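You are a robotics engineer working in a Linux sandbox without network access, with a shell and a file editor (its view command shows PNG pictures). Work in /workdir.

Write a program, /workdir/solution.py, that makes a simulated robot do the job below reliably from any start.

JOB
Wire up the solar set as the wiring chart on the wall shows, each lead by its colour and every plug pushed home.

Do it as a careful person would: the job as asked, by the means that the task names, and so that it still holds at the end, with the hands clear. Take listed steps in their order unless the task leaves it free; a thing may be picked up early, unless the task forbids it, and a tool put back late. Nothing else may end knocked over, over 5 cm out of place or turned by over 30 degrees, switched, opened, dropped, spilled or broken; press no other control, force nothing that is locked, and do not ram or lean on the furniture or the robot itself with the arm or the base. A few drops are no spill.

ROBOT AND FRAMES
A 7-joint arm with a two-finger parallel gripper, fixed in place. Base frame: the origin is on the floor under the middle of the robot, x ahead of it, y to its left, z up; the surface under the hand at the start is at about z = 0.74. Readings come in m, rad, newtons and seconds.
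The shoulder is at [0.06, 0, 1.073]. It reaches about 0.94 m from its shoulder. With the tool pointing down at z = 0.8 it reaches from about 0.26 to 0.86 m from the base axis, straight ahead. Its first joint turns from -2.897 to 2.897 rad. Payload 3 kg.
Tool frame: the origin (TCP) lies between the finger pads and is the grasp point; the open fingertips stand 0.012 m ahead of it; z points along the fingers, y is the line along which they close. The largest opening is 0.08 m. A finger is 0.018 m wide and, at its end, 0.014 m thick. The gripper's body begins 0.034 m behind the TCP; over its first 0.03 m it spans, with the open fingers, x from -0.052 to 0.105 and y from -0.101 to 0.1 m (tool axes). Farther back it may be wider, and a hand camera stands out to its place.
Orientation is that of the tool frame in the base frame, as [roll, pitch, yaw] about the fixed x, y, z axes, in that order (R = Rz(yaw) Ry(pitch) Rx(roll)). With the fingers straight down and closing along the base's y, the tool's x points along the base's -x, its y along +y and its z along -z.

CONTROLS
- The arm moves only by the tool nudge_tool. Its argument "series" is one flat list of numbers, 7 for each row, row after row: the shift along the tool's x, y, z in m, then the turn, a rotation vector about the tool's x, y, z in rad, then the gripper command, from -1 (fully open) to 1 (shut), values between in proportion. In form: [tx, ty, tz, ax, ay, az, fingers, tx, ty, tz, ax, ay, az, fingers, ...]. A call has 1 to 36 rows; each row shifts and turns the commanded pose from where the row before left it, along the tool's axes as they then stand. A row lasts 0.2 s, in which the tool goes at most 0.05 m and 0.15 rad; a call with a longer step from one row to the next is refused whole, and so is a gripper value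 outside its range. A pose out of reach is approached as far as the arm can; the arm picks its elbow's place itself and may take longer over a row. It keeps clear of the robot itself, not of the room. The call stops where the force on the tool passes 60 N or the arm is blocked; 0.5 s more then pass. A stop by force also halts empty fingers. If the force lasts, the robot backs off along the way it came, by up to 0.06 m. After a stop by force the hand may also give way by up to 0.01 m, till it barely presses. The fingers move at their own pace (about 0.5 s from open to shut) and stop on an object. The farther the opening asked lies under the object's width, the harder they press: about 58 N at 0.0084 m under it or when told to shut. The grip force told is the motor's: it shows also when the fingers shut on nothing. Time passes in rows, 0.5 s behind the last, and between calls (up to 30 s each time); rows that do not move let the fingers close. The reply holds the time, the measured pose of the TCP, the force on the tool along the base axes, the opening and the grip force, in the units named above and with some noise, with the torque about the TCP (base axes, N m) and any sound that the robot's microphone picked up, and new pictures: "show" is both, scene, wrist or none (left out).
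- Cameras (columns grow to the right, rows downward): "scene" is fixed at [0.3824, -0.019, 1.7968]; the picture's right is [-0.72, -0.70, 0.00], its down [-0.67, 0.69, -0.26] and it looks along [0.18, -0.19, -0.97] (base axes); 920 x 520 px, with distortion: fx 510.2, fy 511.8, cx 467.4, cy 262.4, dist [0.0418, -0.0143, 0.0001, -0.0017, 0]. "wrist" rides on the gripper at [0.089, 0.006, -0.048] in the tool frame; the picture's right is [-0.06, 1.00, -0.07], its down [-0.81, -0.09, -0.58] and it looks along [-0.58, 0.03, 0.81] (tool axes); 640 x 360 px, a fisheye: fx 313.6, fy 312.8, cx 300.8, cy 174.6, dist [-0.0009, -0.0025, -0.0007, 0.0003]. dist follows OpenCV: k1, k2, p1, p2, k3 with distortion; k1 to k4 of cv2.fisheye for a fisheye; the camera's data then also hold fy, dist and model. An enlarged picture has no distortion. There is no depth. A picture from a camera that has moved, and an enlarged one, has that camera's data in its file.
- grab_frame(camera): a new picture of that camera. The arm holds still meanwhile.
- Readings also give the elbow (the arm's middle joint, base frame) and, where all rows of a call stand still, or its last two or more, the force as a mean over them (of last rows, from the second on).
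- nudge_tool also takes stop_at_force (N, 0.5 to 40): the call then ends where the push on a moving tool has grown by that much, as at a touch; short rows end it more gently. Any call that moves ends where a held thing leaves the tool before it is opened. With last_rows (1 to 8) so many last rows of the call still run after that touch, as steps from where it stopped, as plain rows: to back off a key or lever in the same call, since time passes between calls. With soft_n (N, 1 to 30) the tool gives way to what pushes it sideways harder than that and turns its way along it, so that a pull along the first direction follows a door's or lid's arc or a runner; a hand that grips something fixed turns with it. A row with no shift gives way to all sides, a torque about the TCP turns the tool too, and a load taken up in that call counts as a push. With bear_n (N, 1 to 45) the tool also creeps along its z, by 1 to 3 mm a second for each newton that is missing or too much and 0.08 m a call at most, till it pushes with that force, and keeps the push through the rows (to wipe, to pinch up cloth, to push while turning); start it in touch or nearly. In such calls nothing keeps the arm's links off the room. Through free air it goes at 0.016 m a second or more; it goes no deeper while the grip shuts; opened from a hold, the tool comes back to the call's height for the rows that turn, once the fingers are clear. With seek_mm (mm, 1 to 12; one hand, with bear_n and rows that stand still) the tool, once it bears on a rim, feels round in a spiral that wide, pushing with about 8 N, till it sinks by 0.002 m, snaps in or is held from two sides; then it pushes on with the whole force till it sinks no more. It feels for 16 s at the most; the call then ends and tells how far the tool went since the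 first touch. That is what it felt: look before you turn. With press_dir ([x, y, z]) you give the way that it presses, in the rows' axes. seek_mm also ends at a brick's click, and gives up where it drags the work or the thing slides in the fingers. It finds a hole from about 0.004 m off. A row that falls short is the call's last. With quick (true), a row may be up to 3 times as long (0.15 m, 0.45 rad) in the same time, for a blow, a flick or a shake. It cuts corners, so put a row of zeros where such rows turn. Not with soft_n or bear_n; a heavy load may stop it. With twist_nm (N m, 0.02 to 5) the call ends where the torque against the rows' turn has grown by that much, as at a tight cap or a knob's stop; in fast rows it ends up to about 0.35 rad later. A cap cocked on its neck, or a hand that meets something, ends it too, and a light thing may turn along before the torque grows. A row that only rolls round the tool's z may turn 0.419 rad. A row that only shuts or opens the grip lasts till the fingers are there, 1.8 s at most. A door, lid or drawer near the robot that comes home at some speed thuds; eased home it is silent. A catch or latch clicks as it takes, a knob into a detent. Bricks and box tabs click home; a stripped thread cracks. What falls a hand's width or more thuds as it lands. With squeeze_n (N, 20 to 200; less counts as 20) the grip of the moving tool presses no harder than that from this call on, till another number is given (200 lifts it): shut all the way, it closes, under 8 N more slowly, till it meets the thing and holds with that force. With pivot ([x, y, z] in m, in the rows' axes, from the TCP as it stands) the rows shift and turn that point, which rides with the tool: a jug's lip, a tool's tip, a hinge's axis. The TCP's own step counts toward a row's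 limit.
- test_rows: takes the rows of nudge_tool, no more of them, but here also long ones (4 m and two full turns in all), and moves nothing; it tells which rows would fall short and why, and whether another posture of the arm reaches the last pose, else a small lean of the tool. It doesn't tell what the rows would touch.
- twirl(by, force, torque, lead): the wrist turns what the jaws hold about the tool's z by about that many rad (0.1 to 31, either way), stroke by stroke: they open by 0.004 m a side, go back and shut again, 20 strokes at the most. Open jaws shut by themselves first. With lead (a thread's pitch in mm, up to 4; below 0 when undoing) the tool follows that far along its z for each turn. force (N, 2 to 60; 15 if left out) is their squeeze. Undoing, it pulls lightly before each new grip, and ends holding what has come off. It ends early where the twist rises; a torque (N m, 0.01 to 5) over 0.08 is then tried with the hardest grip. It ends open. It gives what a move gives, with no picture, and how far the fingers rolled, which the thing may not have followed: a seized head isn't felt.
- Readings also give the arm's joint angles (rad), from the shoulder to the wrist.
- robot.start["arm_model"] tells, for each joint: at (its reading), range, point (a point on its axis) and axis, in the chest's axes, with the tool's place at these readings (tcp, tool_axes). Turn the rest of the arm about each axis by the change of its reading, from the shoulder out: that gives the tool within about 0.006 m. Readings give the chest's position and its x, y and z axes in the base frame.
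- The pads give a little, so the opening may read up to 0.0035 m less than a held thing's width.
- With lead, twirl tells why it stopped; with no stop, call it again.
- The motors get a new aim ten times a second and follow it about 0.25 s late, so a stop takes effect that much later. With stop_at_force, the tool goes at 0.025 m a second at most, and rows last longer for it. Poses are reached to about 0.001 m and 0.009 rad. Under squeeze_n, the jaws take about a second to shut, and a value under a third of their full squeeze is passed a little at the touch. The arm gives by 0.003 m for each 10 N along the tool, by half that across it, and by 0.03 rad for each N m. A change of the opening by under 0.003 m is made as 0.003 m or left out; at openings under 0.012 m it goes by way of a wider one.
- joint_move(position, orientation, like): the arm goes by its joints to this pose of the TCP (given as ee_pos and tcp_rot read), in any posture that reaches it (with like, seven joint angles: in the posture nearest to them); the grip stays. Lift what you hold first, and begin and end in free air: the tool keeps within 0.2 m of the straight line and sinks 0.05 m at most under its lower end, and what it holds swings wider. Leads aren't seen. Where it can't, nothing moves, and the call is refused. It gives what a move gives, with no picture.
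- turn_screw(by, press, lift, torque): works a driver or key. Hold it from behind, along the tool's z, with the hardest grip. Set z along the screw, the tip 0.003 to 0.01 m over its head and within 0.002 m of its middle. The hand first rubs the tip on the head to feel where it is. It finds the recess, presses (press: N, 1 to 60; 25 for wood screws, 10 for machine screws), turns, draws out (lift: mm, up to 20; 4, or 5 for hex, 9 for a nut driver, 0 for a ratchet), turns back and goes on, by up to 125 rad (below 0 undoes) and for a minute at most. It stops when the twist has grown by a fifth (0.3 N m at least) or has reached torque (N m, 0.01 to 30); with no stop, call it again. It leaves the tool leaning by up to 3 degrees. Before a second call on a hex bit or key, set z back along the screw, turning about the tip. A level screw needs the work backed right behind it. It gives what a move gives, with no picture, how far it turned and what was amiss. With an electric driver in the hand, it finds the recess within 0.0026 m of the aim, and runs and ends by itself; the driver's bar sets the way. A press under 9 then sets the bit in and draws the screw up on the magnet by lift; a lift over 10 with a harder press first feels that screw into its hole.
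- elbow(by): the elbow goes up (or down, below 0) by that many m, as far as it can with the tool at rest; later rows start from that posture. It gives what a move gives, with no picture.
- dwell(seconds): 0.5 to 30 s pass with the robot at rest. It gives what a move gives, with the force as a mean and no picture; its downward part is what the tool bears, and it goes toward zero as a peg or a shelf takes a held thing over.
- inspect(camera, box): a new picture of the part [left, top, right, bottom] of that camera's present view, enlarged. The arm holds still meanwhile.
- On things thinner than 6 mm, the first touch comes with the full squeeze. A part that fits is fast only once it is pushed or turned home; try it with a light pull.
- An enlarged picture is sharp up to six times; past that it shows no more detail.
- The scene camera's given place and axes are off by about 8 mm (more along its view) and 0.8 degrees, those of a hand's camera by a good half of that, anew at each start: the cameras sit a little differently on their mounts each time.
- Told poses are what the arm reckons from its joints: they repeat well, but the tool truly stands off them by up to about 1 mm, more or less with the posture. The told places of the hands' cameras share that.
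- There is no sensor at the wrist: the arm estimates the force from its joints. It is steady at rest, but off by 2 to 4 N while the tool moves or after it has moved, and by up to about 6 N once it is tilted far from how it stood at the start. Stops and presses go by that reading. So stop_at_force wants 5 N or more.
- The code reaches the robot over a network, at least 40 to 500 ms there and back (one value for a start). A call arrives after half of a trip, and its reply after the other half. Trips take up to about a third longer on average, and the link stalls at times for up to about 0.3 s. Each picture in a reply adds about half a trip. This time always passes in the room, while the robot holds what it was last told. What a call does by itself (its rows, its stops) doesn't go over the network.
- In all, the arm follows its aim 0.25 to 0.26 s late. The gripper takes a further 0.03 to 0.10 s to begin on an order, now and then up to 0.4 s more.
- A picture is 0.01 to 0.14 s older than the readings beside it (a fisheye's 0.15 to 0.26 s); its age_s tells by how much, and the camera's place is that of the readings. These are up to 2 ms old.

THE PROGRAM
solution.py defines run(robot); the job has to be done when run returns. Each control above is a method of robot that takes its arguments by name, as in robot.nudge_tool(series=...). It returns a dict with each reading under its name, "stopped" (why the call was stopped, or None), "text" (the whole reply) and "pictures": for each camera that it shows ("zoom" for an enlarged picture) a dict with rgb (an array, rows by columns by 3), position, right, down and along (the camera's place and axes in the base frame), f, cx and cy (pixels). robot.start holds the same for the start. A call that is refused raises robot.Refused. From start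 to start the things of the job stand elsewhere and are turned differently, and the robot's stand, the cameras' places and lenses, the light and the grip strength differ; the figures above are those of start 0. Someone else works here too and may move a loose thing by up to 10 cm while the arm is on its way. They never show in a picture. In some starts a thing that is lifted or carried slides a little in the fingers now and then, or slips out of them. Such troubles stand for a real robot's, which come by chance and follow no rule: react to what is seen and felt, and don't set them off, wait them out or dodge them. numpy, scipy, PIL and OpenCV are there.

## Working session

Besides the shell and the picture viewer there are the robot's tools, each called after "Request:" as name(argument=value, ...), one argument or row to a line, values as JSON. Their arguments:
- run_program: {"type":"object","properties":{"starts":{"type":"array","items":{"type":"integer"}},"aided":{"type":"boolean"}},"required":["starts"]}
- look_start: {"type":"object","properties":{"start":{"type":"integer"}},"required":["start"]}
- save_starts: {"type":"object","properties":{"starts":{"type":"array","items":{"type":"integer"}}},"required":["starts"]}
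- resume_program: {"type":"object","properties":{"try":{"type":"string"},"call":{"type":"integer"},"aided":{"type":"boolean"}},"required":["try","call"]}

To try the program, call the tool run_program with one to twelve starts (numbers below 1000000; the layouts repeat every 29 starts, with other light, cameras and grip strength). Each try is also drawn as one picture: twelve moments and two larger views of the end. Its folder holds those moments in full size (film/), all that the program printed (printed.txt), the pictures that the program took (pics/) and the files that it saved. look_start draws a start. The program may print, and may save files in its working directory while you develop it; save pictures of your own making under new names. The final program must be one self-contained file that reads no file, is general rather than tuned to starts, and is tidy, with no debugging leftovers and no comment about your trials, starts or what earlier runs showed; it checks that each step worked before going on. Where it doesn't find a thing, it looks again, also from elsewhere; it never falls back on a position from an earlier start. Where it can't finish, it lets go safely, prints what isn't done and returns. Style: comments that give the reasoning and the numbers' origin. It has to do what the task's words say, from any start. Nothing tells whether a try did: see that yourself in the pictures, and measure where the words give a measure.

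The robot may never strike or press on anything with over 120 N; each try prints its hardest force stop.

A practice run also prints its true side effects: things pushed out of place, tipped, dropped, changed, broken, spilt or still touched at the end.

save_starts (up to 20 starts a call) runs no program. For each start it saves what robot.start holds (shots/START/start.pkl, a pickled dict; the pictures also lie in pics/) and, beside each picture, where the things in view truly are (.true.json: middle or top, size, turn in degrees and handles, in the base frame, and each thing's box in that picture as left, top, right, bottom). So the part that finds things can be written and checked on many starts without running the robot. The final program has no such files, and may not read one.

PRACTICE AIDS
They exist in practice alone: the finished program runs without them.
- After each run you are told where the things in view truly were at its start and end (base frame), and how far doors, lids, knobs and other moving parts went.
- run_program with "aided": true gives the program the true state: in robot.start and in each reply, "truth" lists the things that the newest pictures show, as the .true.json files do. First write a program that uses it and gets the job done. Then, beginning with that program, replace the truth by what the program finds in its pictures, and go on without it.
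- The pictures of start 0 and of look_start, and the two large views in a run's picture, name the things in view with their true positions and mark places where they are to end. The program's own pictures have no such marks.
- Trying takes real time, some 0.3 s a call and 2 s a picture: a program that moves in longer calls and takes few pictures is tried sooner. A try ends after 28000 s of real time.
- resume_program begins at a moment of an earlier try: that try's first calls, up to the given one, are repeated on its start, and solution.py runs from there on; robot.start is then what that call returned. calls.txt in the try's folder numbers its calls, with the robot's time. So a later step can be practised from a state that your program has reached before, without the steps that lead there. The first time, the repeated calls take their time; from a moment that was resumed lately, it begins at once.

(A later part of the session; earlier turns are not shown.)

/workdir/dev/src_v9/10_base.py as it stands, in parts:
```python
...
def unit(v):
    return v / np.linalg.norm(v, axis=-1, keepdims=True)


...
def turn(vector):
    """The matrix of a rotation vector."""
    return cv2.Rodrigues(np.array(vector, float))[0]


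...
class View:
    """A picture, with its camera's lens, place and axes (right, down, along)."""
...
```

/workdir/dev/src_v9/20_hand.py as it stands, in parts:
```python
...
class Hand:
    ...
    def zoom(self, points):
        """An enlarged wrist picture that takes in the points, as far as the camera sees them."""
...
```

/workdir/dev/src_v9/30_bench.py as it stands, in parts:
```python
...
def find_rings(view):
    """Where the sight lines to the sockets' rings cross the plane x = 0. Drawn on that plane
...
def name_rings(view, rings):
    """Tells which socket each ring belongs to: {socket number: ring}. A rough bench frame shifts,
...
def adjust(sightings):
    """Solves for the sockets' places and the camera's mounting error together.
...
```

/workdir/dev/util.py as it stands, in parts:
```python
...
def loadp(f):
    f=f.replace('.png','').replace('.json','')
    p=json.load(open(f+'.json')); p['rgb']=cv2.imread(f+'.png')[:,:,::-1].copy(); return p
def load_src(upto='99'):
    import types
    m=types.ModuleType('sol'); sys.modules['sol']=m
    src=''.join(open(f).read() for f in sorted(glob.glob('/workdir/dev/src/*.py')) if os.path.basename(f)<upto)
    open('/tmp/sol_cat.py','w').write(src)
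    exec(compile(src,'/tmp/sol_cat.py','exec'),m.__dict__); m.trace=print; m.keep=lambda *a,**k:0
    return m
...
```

Request:
run_program(
  starts=[1741,1744,1745,1748,1750,1751,1753,1754,1761,1764,1766,1768],
  aided=false,
)

```text
start 1741: the program ran to its end; ended at 863 s after 515 calls; force stops 0; side effects: none; picture: runs/060_start1741/film.png
truly, at the start (base frame, m): yellow lead middle [0.025, 0.398, 0.745]; yellow plug middle [-0.159, 0.473, 0.75], turned -1.0 degrees; yellow plug middle [0.173, 0.544, 0.75], turned 31.0 degrees; red lead middle [0.387, 0.449, 0.746]; red plug middle [0.552, 0.568, 0.75], turned -1.0 degrees; red plug middle [0.228, 0.576, 0.75], turned -2.0 degrees; white lead middle [0.373, 0.407, 0.748]; white plug middle [0.291, 0.515, 0.75], turned 2.0 degrees; white plug middle [0.485, 0.464, 0.75], turned -19.0 degrees; green lead middle [0.0, 0.472, 0.746]; green plug middle [0.124, 0.493, 0.75], turned -23.0 degrees; green plug middle [-0.081, 0.598, 0.75], turned 1.0 degrees
truly, at the end (base frame, m): yellow lead middle [0.015, 0.485, 0.757]; yellow plug middle [-0.115, 0.612, 0.784], turned 0.0 degrees; yellow plug middle [0.147, 0.619, 0.784], turned 2.0 degrees; red lead middle [0.409, 0.496, 0.757]; red plug middle [0.545, 0.627, 0.784], turned 1.0 degrees; red plug middle [0.283, 0.622, 0.784], turned 1.0 degrees; white lead middle [0.117, 0.532, 0.77]; white plug middle [0.04, 0.617, 0.784], turned 1.0 degrees; white plug middle [0.192, 0.62, 0.784], turned 1.0 degrees; green lead middle [0.315, 0.535, 0.769]; green plug middle [0.39, 0.624, 0.784], turned 1.0 degrees; green plug middle [0.238, 0.621, 0.784], turned 1.0 degrees
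All eight plugs are home.

start 1744: the program ran to its end; ended at 825 s after 518 calls; force stops 0; side effects: none; picture: runs/060_start1744/film.png
truly, at the start (base frame, m): yellow lead middle [0.409, -0.024, 0.72]; yellow plug middle [0.49, 0.154, 0.752], turned -79.0 degrees; yellow plug middle [0.551, -0.158, 0.752], turned -80.0 degrees; red lead middle [0.498, -0.466, 0.739]; red plug middle [0.619, -0.569, 0.752], turned -46.0 degrees; red plug middle [0.596, -0.268, 0.752], turned -55.0 degrees; white lead middle [0.445, -0.303, 0.743]; white plug middle [0.48, -0.216, 0.752], turned -93.0 degrees; white plug middle [0.562, -0.367, 0.752], turned -94.0 degrees; green lead middle [0.589, -0.004, 0.748]; green plug middle [0.684, -0.089, 0.751], turned -76.0 degrees; green plug middle [0.633, 0.132, 0.751], turned -57.0 degrees
truly, at the end (base frame, m): yellow lead middle [0.551, 0.026, 0.76]; yellow plug middle [0.665, 0.171, 0.785], turned -84.0 degrees; yellow plug middle [0.693, -0.092, 0.784], turned -84.0 degrees; red lead middle [0.595, -0.35, 0.759]; red plug middle [0.737, -0.486, 0.785], turned -84.0 degrees; red plug middle [0.708, -0.223, 0.785], turned -84.0 degrees; white lead middle [0.61, -0.074, 0.774]; white plug middle [0.682, 0.017, 0.785], turned -84.0 degrees; white plug middle [0.698, -0.136, 0.785], turned -83.0 degrees; green lead middle [0.626, -0.261, 0.77]; green plug middle [0.72, -0.332, 0.785], turned -84.0 degrees; green plug middle [0.703, -0.179, 0.784], turned -84.0 degrees
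All eight plugs are home.

start 1745: the program ran to its end; ended at 816 s after 488 calls; force stops 0; side effects: none; picture: runs/060_start1745/film.png
truly, at the start (base frame, m): yellow lead middle [0.52, 0.113, 0.747]; yellow plug middle [0.597, 0.285, 0.751], turned -91.0 degrees; yellow plug middle [0.667, -0.015, 0.751], turned -64.0 degrees; red lead middle [0.608, -0.226, 0.747]; red plug middle [0.721, -0.391, 0.751], turned -98.0 degrees; red plug middle [0.748, -0.079, 0.751], turned -84.0 degrees; white lead middle [0.668, -0.271, 0.748]; white plug middle [0.709, -0.144, 0.751], turned -63.0 degrees; white plug middle [0.773, -0.331, 0.751], turned -66.0 degrees; green lead middle [0.645, 0.147, 0.748]; green plug middle [0.684, 0.026, 0.751], turned -101.0 degrees; green plug middle [0.754, 0.234, 0.751], turned -94.0 degrees; camping cup middle [0.349, 0.479, 0.78], turned -84.0 degrees
truly, at the end (base frame, m): yellow lead middle [0.62, 0.124, 0.759]; yellow plug middle [0.731, 0.276, 0.785], turned -85.0 degrees; yellow plug middle [0.757, 0.013, 0.785], turned -84.0 degrees; red lead middle [0.657, -0.249, 0.758]; red plug middle [0.796, -0.381, 0.784], turned -84.0 degrees; red plug middle [0.77, -0.117, 0.784], turned -85.0 degrees; white lead middle [0.667, 0.038, 0.773]; white plug middle [0.746, 0.122, 0.785], turned -86.0 degrees; white plug middle [0.761, -0.031, 0.786], turned -84.0 degrees; green lead middle [0.686, -0.157, 0.768]; green plug middle [0.781, -0.227, 0.784], turned -83.0 degrees; green plug middle [0.764, -0.074, 0.784], turned -84.0 degrees
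All eight plugs are home.

start 1748: the program ran to its end; ended at 1010 s after 476 calls; force stops 0; side effects: none; picture: runs/060_start1748/film.png
truly, at the start (base frame, m): yellow lead middle [0.422, 0.358, 0.739]; yellow plug middle [0.281, 0.571, 0.743], turned 11.0 degrees; yellow plug middle [0.606, 0.364, 0.743], turned -22.0 degrees; red lead middle [0.698, 0.128, 0.739]; red plug middle [0.895, 0.141, 0.743], turned -50.0 degrees; red plug middle [0.669, 0.287, 0.743], turned -56.0 degrees; white lead middle [0.734, 0.097, 0.741]; white plug middle [0.67, 0.208, 0.743], turned 11.0 degrees; white plug middle [0.84, 0.149, 0.743], turned -17.0 degrees; green lead middle [0.406, 0.466, 0.739]; green plug middle [0.532, 0.405, 0.743], turned -79.0 degrees; green plug middle [0.407, 0.609, 0.743], turned -35.0 degrees
truly, at the end (base frame, m): yellow lead middle [0.444, 0.464, 0.749]; yellow plug middle [0.438, 0.651, 0.775], turned -45.0 degrees; yellow plug middle [0.625, 0.462, 0.775], turned -45.0 degrees; red lead middle [0.721, 0.192, 0.749]; red plug middle [0.904, 0.183, 0.775], turned -45.0 degrees; red plug middle [0.717, 0.372, 0.775], turned -45.0 degrees; white lead middle [0.537, 0.431, 0.758]; white plug middle [0.547, 0.541, 0.775], turned -45.0 degrees; white plug middle [0.656, 0.433, 0.775], turned -45.0 degrees; green lead middle [0.679, 0.287, 0.761]; green plug middle [0.794, 0.293, 0.775], turned -45.0 degrees; green plug middle [0.687, 0.402, 0.775], turned -45.0 degrees
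All eight plugs are home.

start 1750: the program ran to its end; ended at 775 s after 477 calls; force stops 0; side effects: none; picture: runs/060_start1750/film.png
truly, at the start (base frame, m): yellow lead middle [0.325, 0.404, 0.731]; yellow plug middle [0.343, 0.608, 0.743], turned -67.0 degrees; yellow plug middle [0.483, 0.34, 0.744], turned -20.0 degrees; red lead middle [0.477, 0.228, 0.728]; red plug middle [0.647, 0.126, 0.743], turned -88.0 degrees; red plug middle [0.543, 0.398, 0.743], turned -56.0 degrees; white lead middle [0.477, 0.314, 0.741]; white plug middle [0.474, 0.441, 0.743], turned -46.0 degrees; white plug middle [0.616, 0.255, 0.743], turned -92.0 degrees; green lead middle [0.354, 0.566, 0.74]; green plug middle [0.462, 0.611, 0.743], turned -13.0 degrees; green plug middle [0.283, 0.681, 0.743], turned -9.0 degrees
truly, at the end (base frame, m): yellow lead middle [0.361, 0.54, 0.75]; yellow plug middle [0.368, 0.726, 0.775], turned -49.0 degrees; yellow plug middle [0.545, 0.528, 0.776], turned -48.0 degrees; red lead middle [0.62, 0.261, 0.749]; red plug middle [0.807, 0.234, 0.776], turned -49.0 degrees; red plug middle [0.631, 0.432, 0.776], turned -48.0 degrees; white lead middle [0.46, 0.494, 0.759]; white plug middle [0.471, 0.61, 0.775], turned -48.0 degrees; white plug middle [0.573, 0.495, 0.776], turned -48.0 degrees; green lead middle [0.59, 0.349, 0.759]; green plug middle [0.704, 0.35, 0.776], turned -49.0 degrees; green plug middle [0.601, 0.463, 0.776], turned -49.0 degrees
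All eight plugs are home.

start 1751: the program ran to its end; ended at 1004 s after 526 calls; force stops 0; side effects: none; picture: runs/060_start1751/film.png
truly, at the start (base frame, m): yellow lead middle [0.353, 0.465, 0.748]; yellow plug middle [0.327, 0.599, 0.752], turned -91.0 degrees; yellow plug middle [0.596, 0.361, 0.752], turned -107.0 degrees; red lead middle [0.634, 0.21, 0.749]; red plug middle [0.837, 0.074, 0.752], turned -83.0 degrees; red plug middle [0.618, 0.399, 0.752], turned -100.0 degrees; white lead middle [0.705, 0.174, 0.748]; white plug middle [0.757, 0.29, 0.752], turned -67.0 degrees; white plug middle [0.803, 0.136, 0.752], turned -58.0 degrees; green lead middle [0.447, 0.416, 0.748]; green plug middle [0.517, 0.459, 0.752], turned 16.0 degrees; green plug middle [0.385, 0.543, 0.752], turned -4.0 degrees
truly, at the end (base frame, m): yellow lead middle [0.452, 0.439, 0.759]; yellow plug middle [0.447, 0.631, 0.788], turned -47.0 degrees; yellow plug middle [0.626, 0.443, 0.787], turned -46.0 degrees; red lead middle [0.716, 0.153, 0.76]; red plug middle [0.899, 0.15, 0.787], turned -47.0 degrees; red plug middle [0.722, 0.339, 0.788], turned -48.0 degrees; white lead middle [0.546, 0.403, 0.773]; white plug middle [0.555, 0.519, 0.787], turned -47.0 degrees; white plug middle [0.659, 0.409, 0.788], turned -47.0 degrees; green lead middle [0.677, 0.259, 0.773]; green plug middle [0.794, 0.263, 0.788], turned -47.0 degrees; green plug middle [0.69, 0.374, 0.788], turned -47.0 degrees
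All eight plugs are home.

start 1753: the program ran to its end; ended at 774 s after 472 calls; force stops 0; side effects: none; picture: runs/060_start1753/film.png
truly, at the start (base frame, m): yellow lead middle [0.308, 0.267, 0.721]; yellow plug middle [0.329, 0.463, 0.749], turned -59.0 degrees; yellow plug middle [0.491, 0.188, 0.749], turned -59.0 degrees; red lead middle [0.596, -0.004, 0.743]; red plug middle [0.758, -0.033, 0.748], turned -33.0 degrees; red plug middle [0.633, 0.185, 0.748], turned -60.0 degrees; white lead middle [0.69, 0.032, 0.744]; white plug middle [0.628, 0.154, 0.748], turned -22.0 degrees; white plug middle [0.812, 0.055, 0.748], turned -16.0 degrees; green lead middle [0.426, 0.369, 0.744]; green plug middle [0.513, 0.31, 0.748], turned -52.0 degrees; green plug middle [0.49, 0.486, 0.748], turned -70.0 degrees; camping cup middle [0.004, 0.509, 0.779], turned -76.0 degrees; camping cup middle [0.147, 0.638, 0.779], turned -83.0 degrees; camping cup middle [0.043, 0.597, 0.779], turned -89.0 degrees
truly, at the end (base frame, m): yellow lead middle [0.393, 0.369, 0.757]; yellow plug middle [0.411, 0.551, 0.784], turned -51.0 degrees; yellow plug middle [0.579, 0.352, 0.784], turned -50.0 degrees; red lead middle [0.652, 0.059, 0.756]; red plug middle [0.833, 0.043, 0.783], turned -50.0 degrees; red plug middle [0.667, 0.244, 0.784], turned -51.0 degrees; white lead middle [0.489, 0.318, 0.768]; white plug middle [0.511, 0.432, 0.783], turned -50.0 degrees; white plug middle [0.608, 0.315, 0.783], turned -51.0 degrees; green lead middle [0.617, 0.167, 0.767]; green plug middle [0.734, 0.162, 0.783], turned -50.0 degrees; green plug middle [0.637, 0.28, 0.784], turned -51.0 degrees
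All eight plugs are home.

start 1754: the program ran to its end; ended at 814 s after 455 calls; force stops 0; side effects: none; picture: runs/060_start1754/film.png
truly, at the start (base frame, m): yellow lead middle [0.299, 0.401, 0.745]; yellow plug middle [0.207, 0.607, 0.749], turned -14.0 degrees; yellow plug middle [0.478, 0.412, 0.748], turned -9.0 degrees; red lead middle [0.57, 0.223, 0.746]; red plug middle [0.745, 0.223, 0.748], turned -20.0 degrees; red plug middle [0.532, 0.42, 0.748], turned -43.0 degrees; white lead middle [0.597, 0.212, 0.745]; white plug middle [0.569, 0.359, 0.748], turned -13.0 degrees; white plug middle [0.708, 0.191, 0.748], turned -35.0 degrees; green lead middle [0.243, 0.502, 0.745]; green plug middle [0.375, 0.484, 0.748], turned -72.0 degrees; green plug middle [0.27, 0.558, 0.748], turned -109.0 degrees
truly, at the end (base frame, m): yellow lead middle [0.278, 0.474, 0.754]; yellow plug middle [0.252, 0.658, 0.779], turned -39.0 degrees; yellow plug middle [0.461, 0.489, 0.779], turned -38.0 degrees; red lead middle [0.583, 0.231, 0.758]; red plug middle [0.768, 0.245, 0.779], turned -38.0 degrees; red plug middle [0.558, 0.412, 0.779], turned -39.0 degrees; white lead middle [0.377, 0.446, 0.766]; white plug middle [0.372, 0.559, 0.78], turned -39.0 degrees; white plug middle [0.493, 0.464, 0.779], turned -39.0 degrees; green lead middle [0.533, 0.321, 0.768]; green plug middle [0.646, 0.341, 0.779], turned -39.0 degrees; green plug middle [0.524, 0.437, 0.78], turned -40.0 degrees
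All eight plugs are home.

start 1761: the program ran to its end; ended at 1037 s after 601 calls; force stops 0; side effects: none; picture: runs/060_start1761/film.png
truly, at the start (base frame, m): yellow lead middle [0.291, 0.378, 0.738]; yellow plug middle [0.286, 0.613, 0.742], turned -43.0 degrees; yellow plug middle [0.455, 0.265, 0.742], turned -27.0 degrees; red lead middle [0.61, 0.078, 0.738]; red plug middle [0.821, -0.012, 0.742], turned -82.0 degrees; red plug middle [0.641, 0.241, 0.742], turned -72.0 degrees; white lead middle [0.625, 0.05, 0.74]; white plug middle [0.542, 0.15, 0.742], turned -16.0 degrees; white plug middle [0.74, 0.099, 0.742], turned -4.0 degrees; green lead middle [0.38, 0.365, 0.739]; green plug middle [0.453, 0.448, 0.742], turned 11.0 degrees; green plug middle [0.331, 0.447, 0.742], turned -31.0 degrees
truly, at the end (base frame, m): yellow lead middle [0.365, 0.391, 0.748]; yellow plug middle [0.382, 0.575, 0.772], turned -52.0 degrees; yellow plug middle [0.551, 0.366, 0.773], turned -50.0 degrees; red lead middle [0.614, 0.095, 0.748]; red plug middle [0.8, 0.064, 0.773], turned -50.0 degrees; red plug middle [0.629, 0.271, 0.773], turned -51.0 degrees; white lead middle [0.46, 0.343, 0.757]; white plug middle [0.479, 0.454, 0.773], turned -50.0 degrees; white plug middle [0.577, 0.334, 0.773], turned -50.0 degrees; green lead middle [0.586, 0.19, 0.758]; green plug middle [0.702, 0.184, 0.773], turned -50.0 degrees; green plug middle [0.602, 0.303, 0.773], turned -52.0 degrees
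All eight plugs are home.

start 1764: the program ran to its end; ended at 880 s after 551 calls; force stops 0; side effects: none; picture: runs/060_start1764/film.png
truly, at the start (base frame, m): yellow lead middle [0.378, 0.254, 0.724]; yellow plug middle [0.342, 0.454, 0.738], turned -43.0 degrees; yellow plug middle [0.578, 0.235, 0.738], turned -42.0 degrees; red lead middle [0.64, 0.038, 0.734]; red plug middle [0.845, -0.036, 0.738], turned -70.0 degrees; red plug middle [0.611, 0.273, 0.738], turned -26.0 degrees; white lead middle [0.698, 0.066, 0.734]; white plug middle [0.706, 0.174, 0.738], turned -56.0 degrees; white plug middle [0.835, 0.05, 0.738], turned -61.0 degrees; green lead middle [0.401, 0.41, 0.734]; green plug middle [0.505, 0.331, 0.738], turned -100.0 degrees; green plug middle [0.471, 0.51, 0.738], turned -80.0 degrees
truly, at the end (base frame, m): yellow lead middle [0.418, 0.359, 0.746]; yellow plug middle [0.419, 0.545, 0.774], turned -47.0 degrees; yellow plug middle [0.598, 0.357, 0.774], turned -47.0 degrees; red lead middle [0.684, 0.073, 0.746]; red plug middle [0.869, 0.062, 0.774], turned -47.0 degrees; red plug middle [0.694, 0.253, 0.773], turned -48.0 degrees; white lead middle [0.512, 0.321, 0.759]; white plug middle [0.527, 0.434, 0.774], turned -48.0 degrees; white plug middle [0.63, 0.322, 0.773], turned -46.0 degrees; green lead middle [0.65, 0.169, 0.757]; green plug middle [0.764, 0.176, 0.774], turned -47.0 degrees; green plug middle [0.661, 0.287, 0.774], turned -48.0 degrees
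All eight plugs are home.

start 1766: the program ran to its end; ended at 951 s after 543 calls; force stops 0; side effects: none; picture: runs/060_start1766/film.png
truly, at the start (base frame, m): yellow lead middle [0.444, 0.003, 0.734]; yellow plug middle [0.536, 0.166, 0.738], turned -84.0 degrees; yellow plug middle [0.606, -0.135, 0.738], turned -97.0 degrees; red lead middle [0.452, -0.36, 0.736]; red plug middle [0.554, -0.502, 0.738], turned -75.0 degrees; red plug middle [0.587, -0.185, 0.738], turned -64.0 degrees; white lead middle [0.404, -0.378, 0.735]; white plug middle [0.503, -0.308, 0.738], turned -98.0 degrees; white plug middle [0.478, -0.449, 0.739], turned -83.0 degrees; green lead middle [0.458, 0.014, 0.734]; green plug middle [0.552, -0.063, 0.738], turned -100.0 degrees; green plug middle [0.544, 0.096, 0.738], turned -82.0 degrees
truly, at the end (base frame, m): yellow lead middle [0.497, 0.018, 0.746]; yellow plug middle [0.617, 0.165, 0.773], turned -88.0 degrees; yellow plug middle [0.629, -0.095, 0.773], turned -88.0 degrees; red lead middle [0.514, -0.348, 0.747]; red plug middle [0.643, -0.494, 0.773], turned -88.0 degrees; red plug middle [0.634, -0.234, 0.773], turned -88.0 degrees; white lead middle [0.541, -0.069, 0.757]; white plug middle [0.626, 0.011, 0.773], turned -88.0 degrees; white plug middle [0.63, -0.141, 0.772], turned -87.0 degrees; green lead middle [0.548, -0.267, 0.757]; green plug middle [0.638, -0.339, 0.773], turned -89.0 degrees; green plug middle [0.632, -0.187, 0.773], turned -88.0 degrees
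All eight plugs are home.

start 1768: the program ran to its end; ended at 950 s after 559 calls; force stops 0; side effects: none; picture: runs/060_start1768/film.png
truly, at the start (base frame, m): yellow lead middle [0.322, 0.414, 0.74]; yellow plug middle [0.304, 0.601, 0.744], turned -61.0 degrees; yellow plug middle [0.525, 0.362, 0.744], turned -49.0 degrees; red lead middle [0.698, 0.253, 0.742]; red plug middle [0.847, 0.121, 0.744], turned -60.0 degrees; red plug middle [0.801, 0.431, 0.744], turned -81.0 degrees; white lead middle [0.63, 0.189, 0.74]; white plug middle [0.69, 0.309, 0.744], turned -81.0 degrees; white plug middle [0.718, 0.119, 0.744], turned -68.0 degrees; green lead middle [0.372, 0.411, 0.74]; green plug middle [0.493, 0.438, 0.744], turned -25.0 degrees; green plug middle [0.297, 0.532, 0.744], turned -4.0 degrees
truly, at the end (base frame, m): yellow lead middle [0.376, 0.445, 0.75]; yellow plug middle [0.366, 0.634, 0.774], turned -45.0 degrees; yellow plug middle [0.555, 0.443, 0.774], turned -44.0 degrees; red lead middle [0.63, 0.183, 0.752]; red plug middle [0.833, 0.167, 0.774], turned -44.0 degrees; red plug middle [0.642, 0.357, 0.774], turned -45.0 degrees; white lead middle [0.47, 0.407, 0.76]; white plug middle [0.473, 0.523, 0.774], turned -46.0 degrees; white plug middle [0.584, 0.414, 0.775], turned -45.0 degrees; green lead middle [0.608, 0.271, 0.762]; green plug middle [0.723, 0.277, 0.775], turned -45.0 degrees; green plug middle [0.612, 0.385, 0.774], turned -46.0 degrees
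All eight plugs are home.
```

```bash
cd /workdir/dev; cat ends.py; python3 ends.py 060; ls ../runs/060_start1741; grep -il -E "thud|pop" ../runs/060_*/calls.txt; head -c 1500 ../runs/060_start1741/calls.txt
```

```text
from util import *
ims=[]
for d in sorted(glob.glob(f'../runs/{sys.argv[1]}_*')):
    m=globals().get('m') or load_src()
    fs=sorted(glob.glob(d+'/pics/*zoom.png'),key=lambda f:int(os.path.basename(f).split('_')[0]))[-3:]
    row=[cv2.imread(f)[::-1,::-1,::-1] for f in fs]
    ims.append(label(np.hstack([cv2.resize(i,(300,230),interpolation=cv2.INTER_AREA) for i in row]),d[-4:]))
show(ims,2)
calls.txt
film
film.png
pics
printed.txt
solution.py
1 0.8 s nudge_tool
2 5.6 s joint_move
3 6.6 s nudge_tool
4 8.2 s nudge_tool
5 9.2 s nudge_tool
6 9.4 s grab_frame
7 13.6 s nudge_tool
8 14.6 s nudge_tool
9 14.7 s grab_frame
10 16.7 s nudge_tool
11 17.7 s nudge_tool
12 17.8 s grab_frame
13 19.9 s nudge_tool
14 20.9 s nudge_tool
15 21.1 s grab_frame
16 22.8 s nudge_tool
17 23.8 s nudge_tool
18 23.9 s grab_frame
19 25.9 s nudge_tool
20 26.9 s nudge_tool
21 27.0 s grab_frame
22 28.5 s nudge_tool
23 29.5 s nudge_tool
24 29.7 s grab_frame
25 31.7 s nudge_tool
26 32.8 s nudge_tool
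27 32.9 s grab_frame
28 35.8 s nudge_tool
29 36.8 s nudge_tool
30 37.0 s grab_frame
31 39.2 s nudge_tool
32 40.2 s nudge_tool
33 40.3 s grab_frame
34 42.6 s nudge_tool
35 44.4 s nudge_tool
36 44.5 s grab_frame
37 47.6 s nudge_tool
38 48.6 s nudge_tool
39 48.8 s inspect
40 50.9 s joint_move
41 51.9 s nudge_tool
42 52.0 s inspect
43 52.2 s inspect
44 52.4 s inspect
45 55.9 s nudge_tool
46 56.9 s nudge_tool
47 57.0 s inspect
48 57.4 s test_rows
49 60.2 s nudge_tool
50 60.3 s test_rows
51 62.1 s nudge_tool
52 64.5 s nudge_tool
53 67.2 s nudge_tool
54 68.0 s nudge_tool
55 69.2 s nudge_tool
56 72.8 s nudge_tool
57 75.1 s nudge_tool
58 76.3 s nudge_tool
59 77.4 s nudge_tool
60 78.2 s nudge_tool
61 79.4 s nudge_tool
62 80.6 s nudge_tool
63 81.8 s nudge_tool
64 83.1 s nudge_tool
65 84.3 s nudge_tool
66 85.5 s nudge_tool
67 86.7 s nudge_tool
68 88.0 s nudge_tool
69 89.2 s nudge_tool
70 90.0 s nudge_tool
71 91.2 s nudge_tool
72 91.3 s test_rows
73 94.7 s nudge_tool
```

View /workdir/runs/060_start1761/film.png

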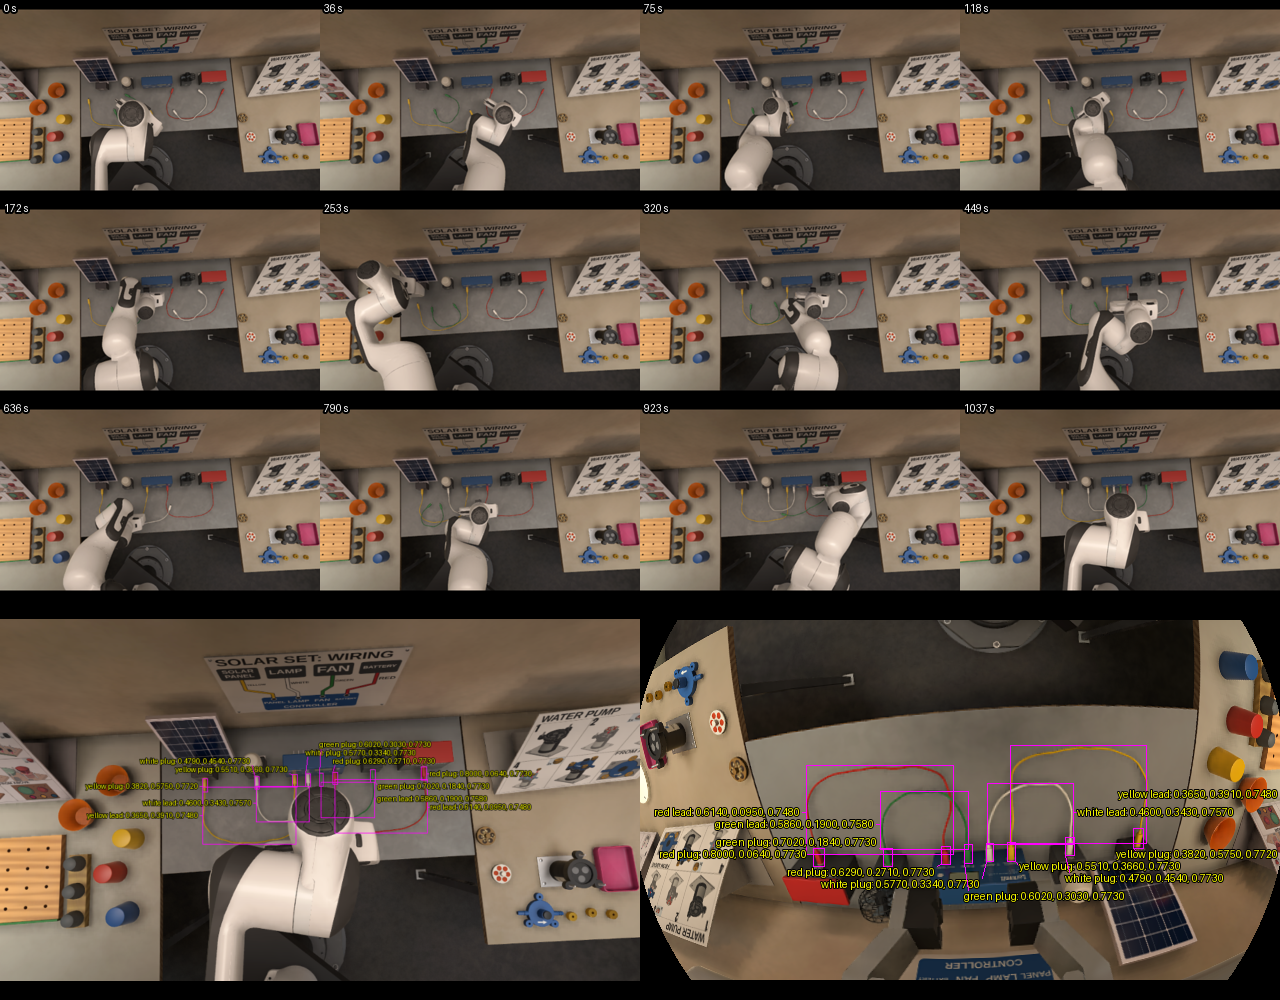

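View /workdir/tmp/m.jpg

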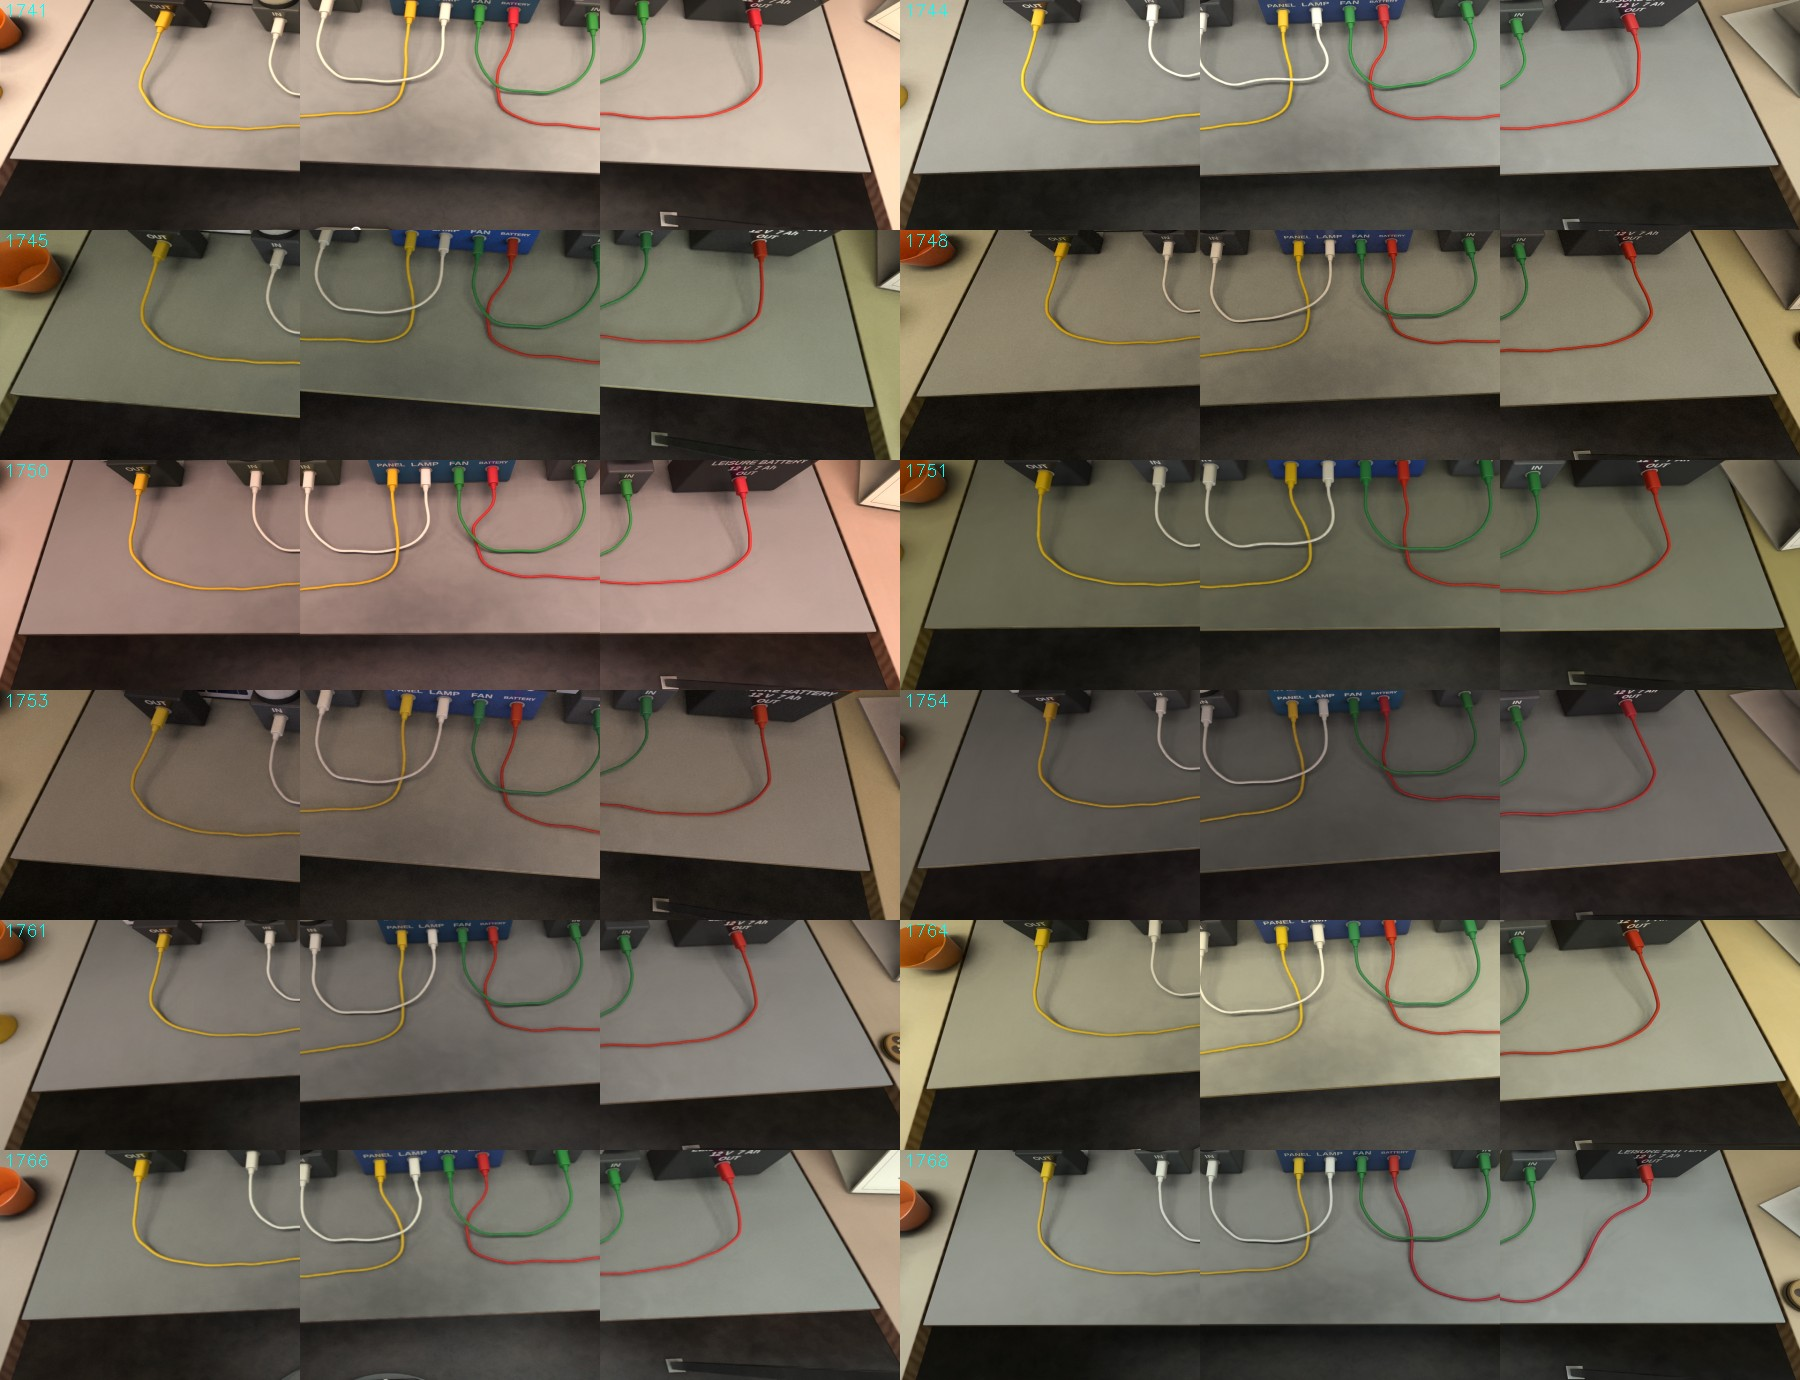

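```bash
cd /workdir; cmp solution.py runs/060_start1741/solution.py && echo same; cp solution.py dev/final_060.py; python3 - <<'E'
import numpy as np
D={1741:[[-0.115,0.612],[0.147,0.619],[0.545,0.627],[0.283,0.622],[0.04,0.617],[0.192,0.62],[0.39,0.624],[0.238,0.621]],
1744:[[0.665,0.171],[0.693,-0.092],[0.737,-0.486],[0.708,-0.223],[0.682,0.017],[0.698,-0.136],[0.72,-0.332],[0.703,-0.179]],
1745:[[0.731,0.276],[0.757,0.013],[0.796,-0.381],[0.77,-0.117],[0.746,0.122],[0.761,-0.031],[0.781,-0.227],[0.764,-0.074]],
1748:[[0.438,0.651],[0.625,0.462],[0.904,0.183],[0.717,0.372],[0.547,0.541],[0.656,0.433],[0.794,0.293],[0.687,0.402]],
1750:[[0.368,0.726],[0.545,0.528],[0.807,0.234],[0.631,0.432],[0.471,0.61],[0.573,0.495],[0.704,0.35],[0.601,0.463]],
1751:[[0.447,0.631],[0.626,0.443],[0.899,0.15],[0.722,0.339],[0.555,0.519],[0.659,0.409],[0.794,0.263],[0.69,0.374]],
1753:[[0.411,0.551],[0.579,0.352],[0.833,0.043],[0.667,0.244],[0.511,0.432],[0.608,0.315],[0.734,0.162],[0.637,0.28]],
1754:[[0.252,0.658],[0.461,0.489],[0.768,0.245],[0.558,0.412],[0.372,0.559],[0.493,0.464],[0.646,0.341],[0.524,0.437]],
1761:[[0.382,0.575],[0.551,0.366],[0.8,0.064],[0.629,0.271],[0.479,0.454],[0.577,0.334],[0.702,0.184],[0.602,0.303]],
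1764:[[0.419,0.545],[0.598,0.357],[0.869,0.062],[0.694,0.253],[0.527,0.434],[0.63,0.322],[0.764,0.176],[0.661,0.287]],
1766:[[0.617,0.165],[0.629,-0.095],[0.643,-0.494],[0.634,-0.234],[0.626,0.011],[0.63,-0.141],[0.638,-0.339],[0.632,-0.187]],
1768:[[0.366,0.634],[0.555,0.443],[0.833,0.167],[0.642,0.357],[0.473,0.523],[0.584,0.414],[0.723,0.277],[0.612,0.385]]}
names='yyrrwwgg'
for s,p in D.items():
    p=np.array(p);c=p-p.mean(0);u=np.linalg.svd(c)[2]
    a=c@u[0]; a*=np.sign(a[2]-a[0])
    n=u[1]*np.sign(u[1]@p.mean(0))
    o=np.argsort(a)
    print(s,''.join(names[i] for i in o),np.round((c@n)[o]*1000,1))
E
for d in runs/060_*; do echo $d $(cat $d/printed.txt) $(grep -c joint_move $d/calls.txt) $(grep -ciE "stop|block|refus" $d/calls.txt); done; grep -hiE "stop|block|refus" runs/060_*/calls.txt | head
```

```text
same
1741 ywywgrgr [-0.9  0.6  0.3  0.3  0.2  0.2 -0.1 -0.6]
1744 ywywgrgr [ 0.3  0.4 -0.6 -0.4 -0.1  0.1  0.1  0.2]
1745 ywywgrgr [ 0.3  0.   0.2 -0.1 -1.4  0.3  0.4  0.2]
1748 ywywgrgr [ 0.  -0.4 -0.9  0.6  0.7  0.7 -0.5 -0.2]
1750 ywywgrgr [ 0.3 -0.1  0.4 -0.7 -1.1  0.6  0.5  0. ]
1751 ywywgrgr [-1.4  0.7  0.6  1.4  0.  -0.6 -0.  -0.7]
1753 ywywgrgr [-0.9  0.1  1.4  0.1  0.1  0.2 -0.6 -0.3]
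1754 ywywgrgr [ 1.4 -1.  -0.2  0.3 -1.4  0.3 -0.2  1. ]
1761 ywywgrgr [ 1.3 -0.4 -0.5 -0.7 -1.  -0.4  0.9  0.6]
1764 ywywgrgr [-2.2  1.5  1.1  0.7 -0.4  0.7 -0.4 -1. ]
1766 ywywgrgr [-1.5  1.6  0.5 -0.2  0.   0.2  0.2 -0.7]
1768 ywywgrgr [ 1.7 -1.4 -0.2 -0.3 -1.1  0.2  0.7  0.5]
runs/060_start1741 All eight plugs are home. 18 0
runs/060_start1744 All eight plugs are home. 19 0
runs/060_start1745 All eight plugs are home. 15 0
runs/060_start1748 All eight plugs are home. 15 0
runs/060_start1750 All eight plugs are home. 18 0
runs/060_start1751 All eight plugs are home. 19 0
runs/060_start1753 All eight plugs are home. 16 0
runs/060_start1754 All eight plugs are home. 15 0
runs/060_start1761 All eight plugs are home. 21 0
runs/060_start1764 All eight plugs are home. 19 0
runs/060_start1766 All eight plugs are home. 18 0
runs/060_start1768 All eight plugs are home. 20 0
```

```bash
cd /workdir/dev; cat util.py; ls ../runs/060_start1764/pics | head -40; cat ../runs/060_start1764/pics/$(ls ../runs/060_start1764/pics | grep wrist.json | sed -n 3p)
```

```text
import json,glob,pickle,sys,os
import numpy as np, cv2
np.set_printoptions(precision=4,suppress=True,linewidth=170)
def loadp(f):
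    f=f.replace('.png','').replace('.json','')
    p=json.load(open(f+'.json')); p['rgb']=cv2.imread(f+'.png')[:,:,::-1].copy(); return p
def load_src(upto='99'):
    import types
    m=types.ModuleType('sol'); sys.modules['sol']=m
    src=''.join(open(f).read() for f in sorted(glob.glob('/workdir/dev/src/*.py')) if os.path.basename(f)<upto)
    open('/tmp/sol_cat.py','w').write(src)
    exec(compile(src,'/tmp/sol_cat.py','exec'),m.__dict__); m.trace=print; m.keep=lambda *a,**k:0
    return m
def unpack(m,v):
    if isinstance(v,list): return [unpack(m,x) for x in v]
    if isinstance(v,tuple) and len(v)==2 and isinstance(v[0],str) and isinstance(v[1],dict):
        o=object.__new__(getattr(m,v[0])); o.__dict__.update(v[1])
        if v[0]=='View': o.rgb=cv2.imdecode(o.rgb,1).astype(np.float32)
        return o
    return v
def loadk(m,f): return {k:unpack(m,v) for k,v in pickle.load(open(f,'rb')).items()}
def tile(ims,cols):
    h=max(i.shape[0] for i in ims); w=max(i.shape[1] for i in ims)
    ims=[np.pad(i,((0,h-i.shape[0]),(0,w-i.shape[1]),(0,0))) for i in ims]
    while len(ims)%cols: ims.append(np.zeros_like(ims[0]))
    return np.vstack([np.hstack(ims[i:i+cols]) for i in range(0,len(ims),cols)])
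def show(ims,cols=1,f='/workdir/tmp/m.jpg'):
    cv2.imwrite(f,np.clip(tile(ims,cols),0,255).astype(np.uint8)[:,:,::-1],[1,90])
def label(im,t):
    im=np.ascontiguousarray(np.clip(im,0,255).astype(np.uint8)); cv2.putText(im,t,(4,16),0,.55,(0,255,255),1); return im
RGB=dict(yellow=(255,255,0),green=(0,255,0),red=(255,0,0),white=(0,200,255))
def draw_plan(m,P,plugs={},cords={},zoom=1,masks=True):
    im=np.clip(P.relative*130,0,255).astype(np.uint8)
    im[~P.seen]//=2
    im=cv2.resize(im,None,fx=zoom,fy=zoom,interpolation=cv2.INTER_LINEAR)
    px=lambda p:tuple(int(round(v)) for v in (((p-P.grid[0,0])[1::-1]/P.step+.5)*zoom-.5))
    if masks:
        for c,k in P.masks.items():
            k=cv2.resize(k.astype(np.uint8),im.shape[1::-1],interpolation=cv2.INTER_NEAREST)
            cv2.drawContours(im,cv2.findContours(k,cv2.RETR_LIST,cv2.CHAIN_APPROX_NONE)[0],-1,RGB[c],1)
    for c,L in cords.items():
        if L is not None:
            for p in L: cv2.circle(im,px(p),1,(0,0,0),-1)
    for c,pl in plugs.items():
        for p in pl:
            cv2.line(im,px(p.middle),px(p.middle+m.level(p.heading)*.035),(255,0,255),1); cv2.circle(im,px(p.middle),2,(0,0,255),-1)
    return np.ascontiguousarray(im[::-1,::-1])
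000_scene.json
000_scene.png
000_wrist.json
000_wrist.png
007_wrist.json
007_wrist.png
011_wrist.json
011_wrist.png
014_wrist.json
014_wrist.png
018_wrist.json
018_wrist.png
021_wrist.json
021_wrist.png
025_wrist.json
025_wrist.png
028_wrist.json
028_wrist.png
032_wrist.json
032_wrist.png
035_wrist.json
035_wrist.png
039_wrist.json
039_wrist.png
042_wrist.json
042_wrist.png
046_zoom.json
046_zoom.png
049_zoom.json
049_zoom.png
050_zoom.json
050_zoom.png
051_zoom.json
051_zoom.png
073_zoom.json
073_zoom.png
078_zoom.json
078_zoom.png
079_zoom.json
079_zoom.png
{"position": [0.4617, 0.1353, 0.9571], "right": [-0.6097, 0.791, 0.0504], "down": [0.6281, 0.4435, 0.6393], "along": [0.4834, 0.4215, -0.7673], "f": 315.5, "cx": 306.7, "cy": 180.1, "fy": 314.7, "dist": [-0.0019, 0.0182, -0.0007, 0.0007], "model": "fisheye", "age_s": 0.255}
```

```bash
cd /workdir; python3 - <<'E'
import glob,re
for d in sorted(glob.glob('runs/060_*')):
    L=[l.split() for l in open(d+'/calls.txt')]
    s=''.join({'nudge_tool':'n','joint_move':'J','inspect':'i','test_rows':'t','grab_frame':'g'}[l[3]] for l in L)
    dbl=[(m.start()+1,L[m.start()][1],len(m.group())//5) for m in re.finditer(r'(Jniii){2,}',s)]
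    print(d[-4:],'maps',s.count('iii'),'double looks',dbl)
E
```

```text
1741 maps 17 double looks [(407, '699.3', 2)]
1744 maps 15 double looks [(40, '47.8', 2)]
1745 maps 14 double looks []
1748 maps 14 double looks []
1750 maps 17 double looks [(216, '343.1', 2), (280, '445.2', 2)]
1751 maps 18 double looks [(140, '258.0', 2)]
1753 maps 15 double looks []
1754 maps 14 double looks []
1761 maps 20 double looks []
1764 maps 18 double looks [(441, '722.9', 2)]
1766 maps 17 double looks []
1768 maps 19 double looks [(466, '797.1', 2)]
```

```bash
cd /workdir/dev; cat > depth60.py <<'E'
from util import *
m=load_src()
D={1741:[[-0.115,0.612],[0.147,0.619],[0.545,0.627],[0.283,0.622],[0.04,0.617],[0.192,0.62],[0.39,0.624],[0.238,0.621],.784],
1744:[[0.665,0.171],[0.693,-0.092],[0.737,-0.486],[0.708,-0.223],[0.682,0.017],[0.698,-0.136],[0.72,-0.332],[0.703,-0.179],.785],
1745:[[0.731,0.276],[0.757,0.013],[0.796,-0.381],[0.77,-0.117],[0.746,0.122],[0.761,-0.031],[0.781,-0.227],[0.764,-0.074],.785],
1748:[[0.438,0.651],[0.625,0.462],[0.904,0.183],[0.717,0.372],[0.547,0.541],[0.656,0.433],[0.794,0.293],[0.687,0.402],.775],
1750:[[0.368,0.726],[0.545,0.528],[0.807,0.234],[0.631,0.432],[0.471,0.61],[0.573,0.495],[0.704,0.35],[0.601,0.463],.776],
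1751:[[0.447,0.631],[0.626,0.443],[0.899,0.15],[0.722,0.339],[0.555,0.519],[0.659,0.409],[0.794,0.263],[0.69,0.374],.788],
1753:[[0.411,0.551],[0.579,0.352],[0.833,0.043],[0.667,0.244],[0.511,0.432],[0.608,0.315],[0.734,0.162],[0.637,0.28],.784],
1754:[[0.252,0.658],[0.461,0.489],[0.768,0.245],[0.558,0.412],[0.372,0.559],[0.493,0.464],[0.646,0.341],[0.524,0.437],.779],
1761:[[0.382,0.575],[0.551,0.366],[0.8,0.064],[0.629,0.271],[0.479,0.454],[0.577,0.334],[0.702,0.184],[0.602,0.303],.773],
1764:[[0.419,0.545],[0.598,0.357],[0.869,0.062],[0.694,0.253],[0.527,0.434],[0.63,0.322],[0.764,0.176],[0.661,0.287],.774],
1766:[[0.617,0.165],[0.629,-0.095],[0.643,-0.494],[0.634,-0.234],[0.626,0.011],[0.63,-0.141],[0.638,-0.339],[0.632,-0.187],.773],
1768:[[0.366,0.634],[0.555,0.443],[0.833,0.167],[0.642,0.357],[0.473,0.523],[0.584,0.414],[0.723,0.277],[0.612,0.385],.774]}
order=[0,4,1,5,7,3,6,2]
for s,p in D.items():
    z=p[-1]; P=np.c_[np.array(p[:-1]),np.full(8,z)][order]
    left=m.unit(P[0]-P[7]); h=np.arctan2(left[1],left[0])-np.pi/2; F=m.turn(h*m.UP)
    o=P[2:6].mean(0)+F@[0.016,0,-0.04]
    d=f'../runs/060_start{s}'
    fs=sorted(glob.glob(d+'/pics/*wrist.png'))[2:]
    S=[]
    for f in fs:
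        v=m.View(loadp(f)); v.place=(v.place-o)@F; v.axes=F.T@v.axes
        S+=[(n,v.place,m.unit(r-v.place),v.axes) for n,r in m.name_rings(v,m.find_rings(v)).items()]
    so,me,mi=m.adjust(S)
    print(s,'socket face - true plug middle, mm',np.round((so[:,0]-((P-o)@F)[:,0])*1000,1))
    zs=sorted(glob.glob(d+'/pics/*zoom.json'),key=lambda f:int(os.path.basename(f).split('_')[0]))
    side=[]
    for f in zs:
        q=(np.array(json.load(open(f))['position'])-o)@F
        if q[2]>0.42 and abs(q[1])>0.1: side.append((os.path.basename(f)[:3],round(q[1],2)))
    print('     side looks',side[::3])
E
python3 depth60.py
```

```text
1741 socket face - true plug middle, mm [16.  15.5 16.2 16.3 16.3 16.3 16.5 16.4]
     side looks [('457', np.float64(-0.15))]
1744 socket face - true plug middle, mm [14.9 14.9 15.7 15.5 15.2 15.1 15.  14.7]
     side looks [('055', np.float64(0.16))]
1745 socket face - true plug middle, mm [14.4 14.5 14.4 14.8 16.1 14.4 14.5 14.7]
     side looks []
1748 socket face - true plug middle, mm [16.2 15.6 16.1 14.6 14.5 14.3 15.7 15. ]
     side looks []
1750 socket face - true plug middle, mm [17.3 16.3 15.3 16.2 16.6 14.7 14.6 14. ]
     side looks [('258', np.float64(0.15)), ('327', np.float64(0.15))]
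1751 socket face - true plug middle, mm [16.5 17.2 17.5 16.6 18.  18.5 17.5 17.9]
     side looks [('173', np.float64(-0.15))]
1753 socket face - true plug middle, mm [16.  17.6 16.6 17.7 17.6 17.4 18.1 17.1]
     side looks []
1754 socket face - true plug middle, mm [15.5 15.9 15.  14.7 16.5 14.9 16.  15.3]
     side looks []
1761 socket face - true plug middle, mm [14.2 14.1 14.3 14.7 15.3 14.9 14.6 15.6]
     side looks []
1764 socket face - true plug middle, mm [17.4 16.6 16.9 17.1 18.1 16.8 17.  16.6]
     side looks [('492', np.float64(-0.15))]
1766 socket face - true plug middle, mm [17.5 16.3 17.2 17.7 17.3 17.  16.3 16.4]
     side looks []
1768 socket face - true plug middle, mm [13.9 14.6 13.4 13.6 14.4 13.3 13.5 14.2]
     side looks [('518', np.float64(-0.15))]
```

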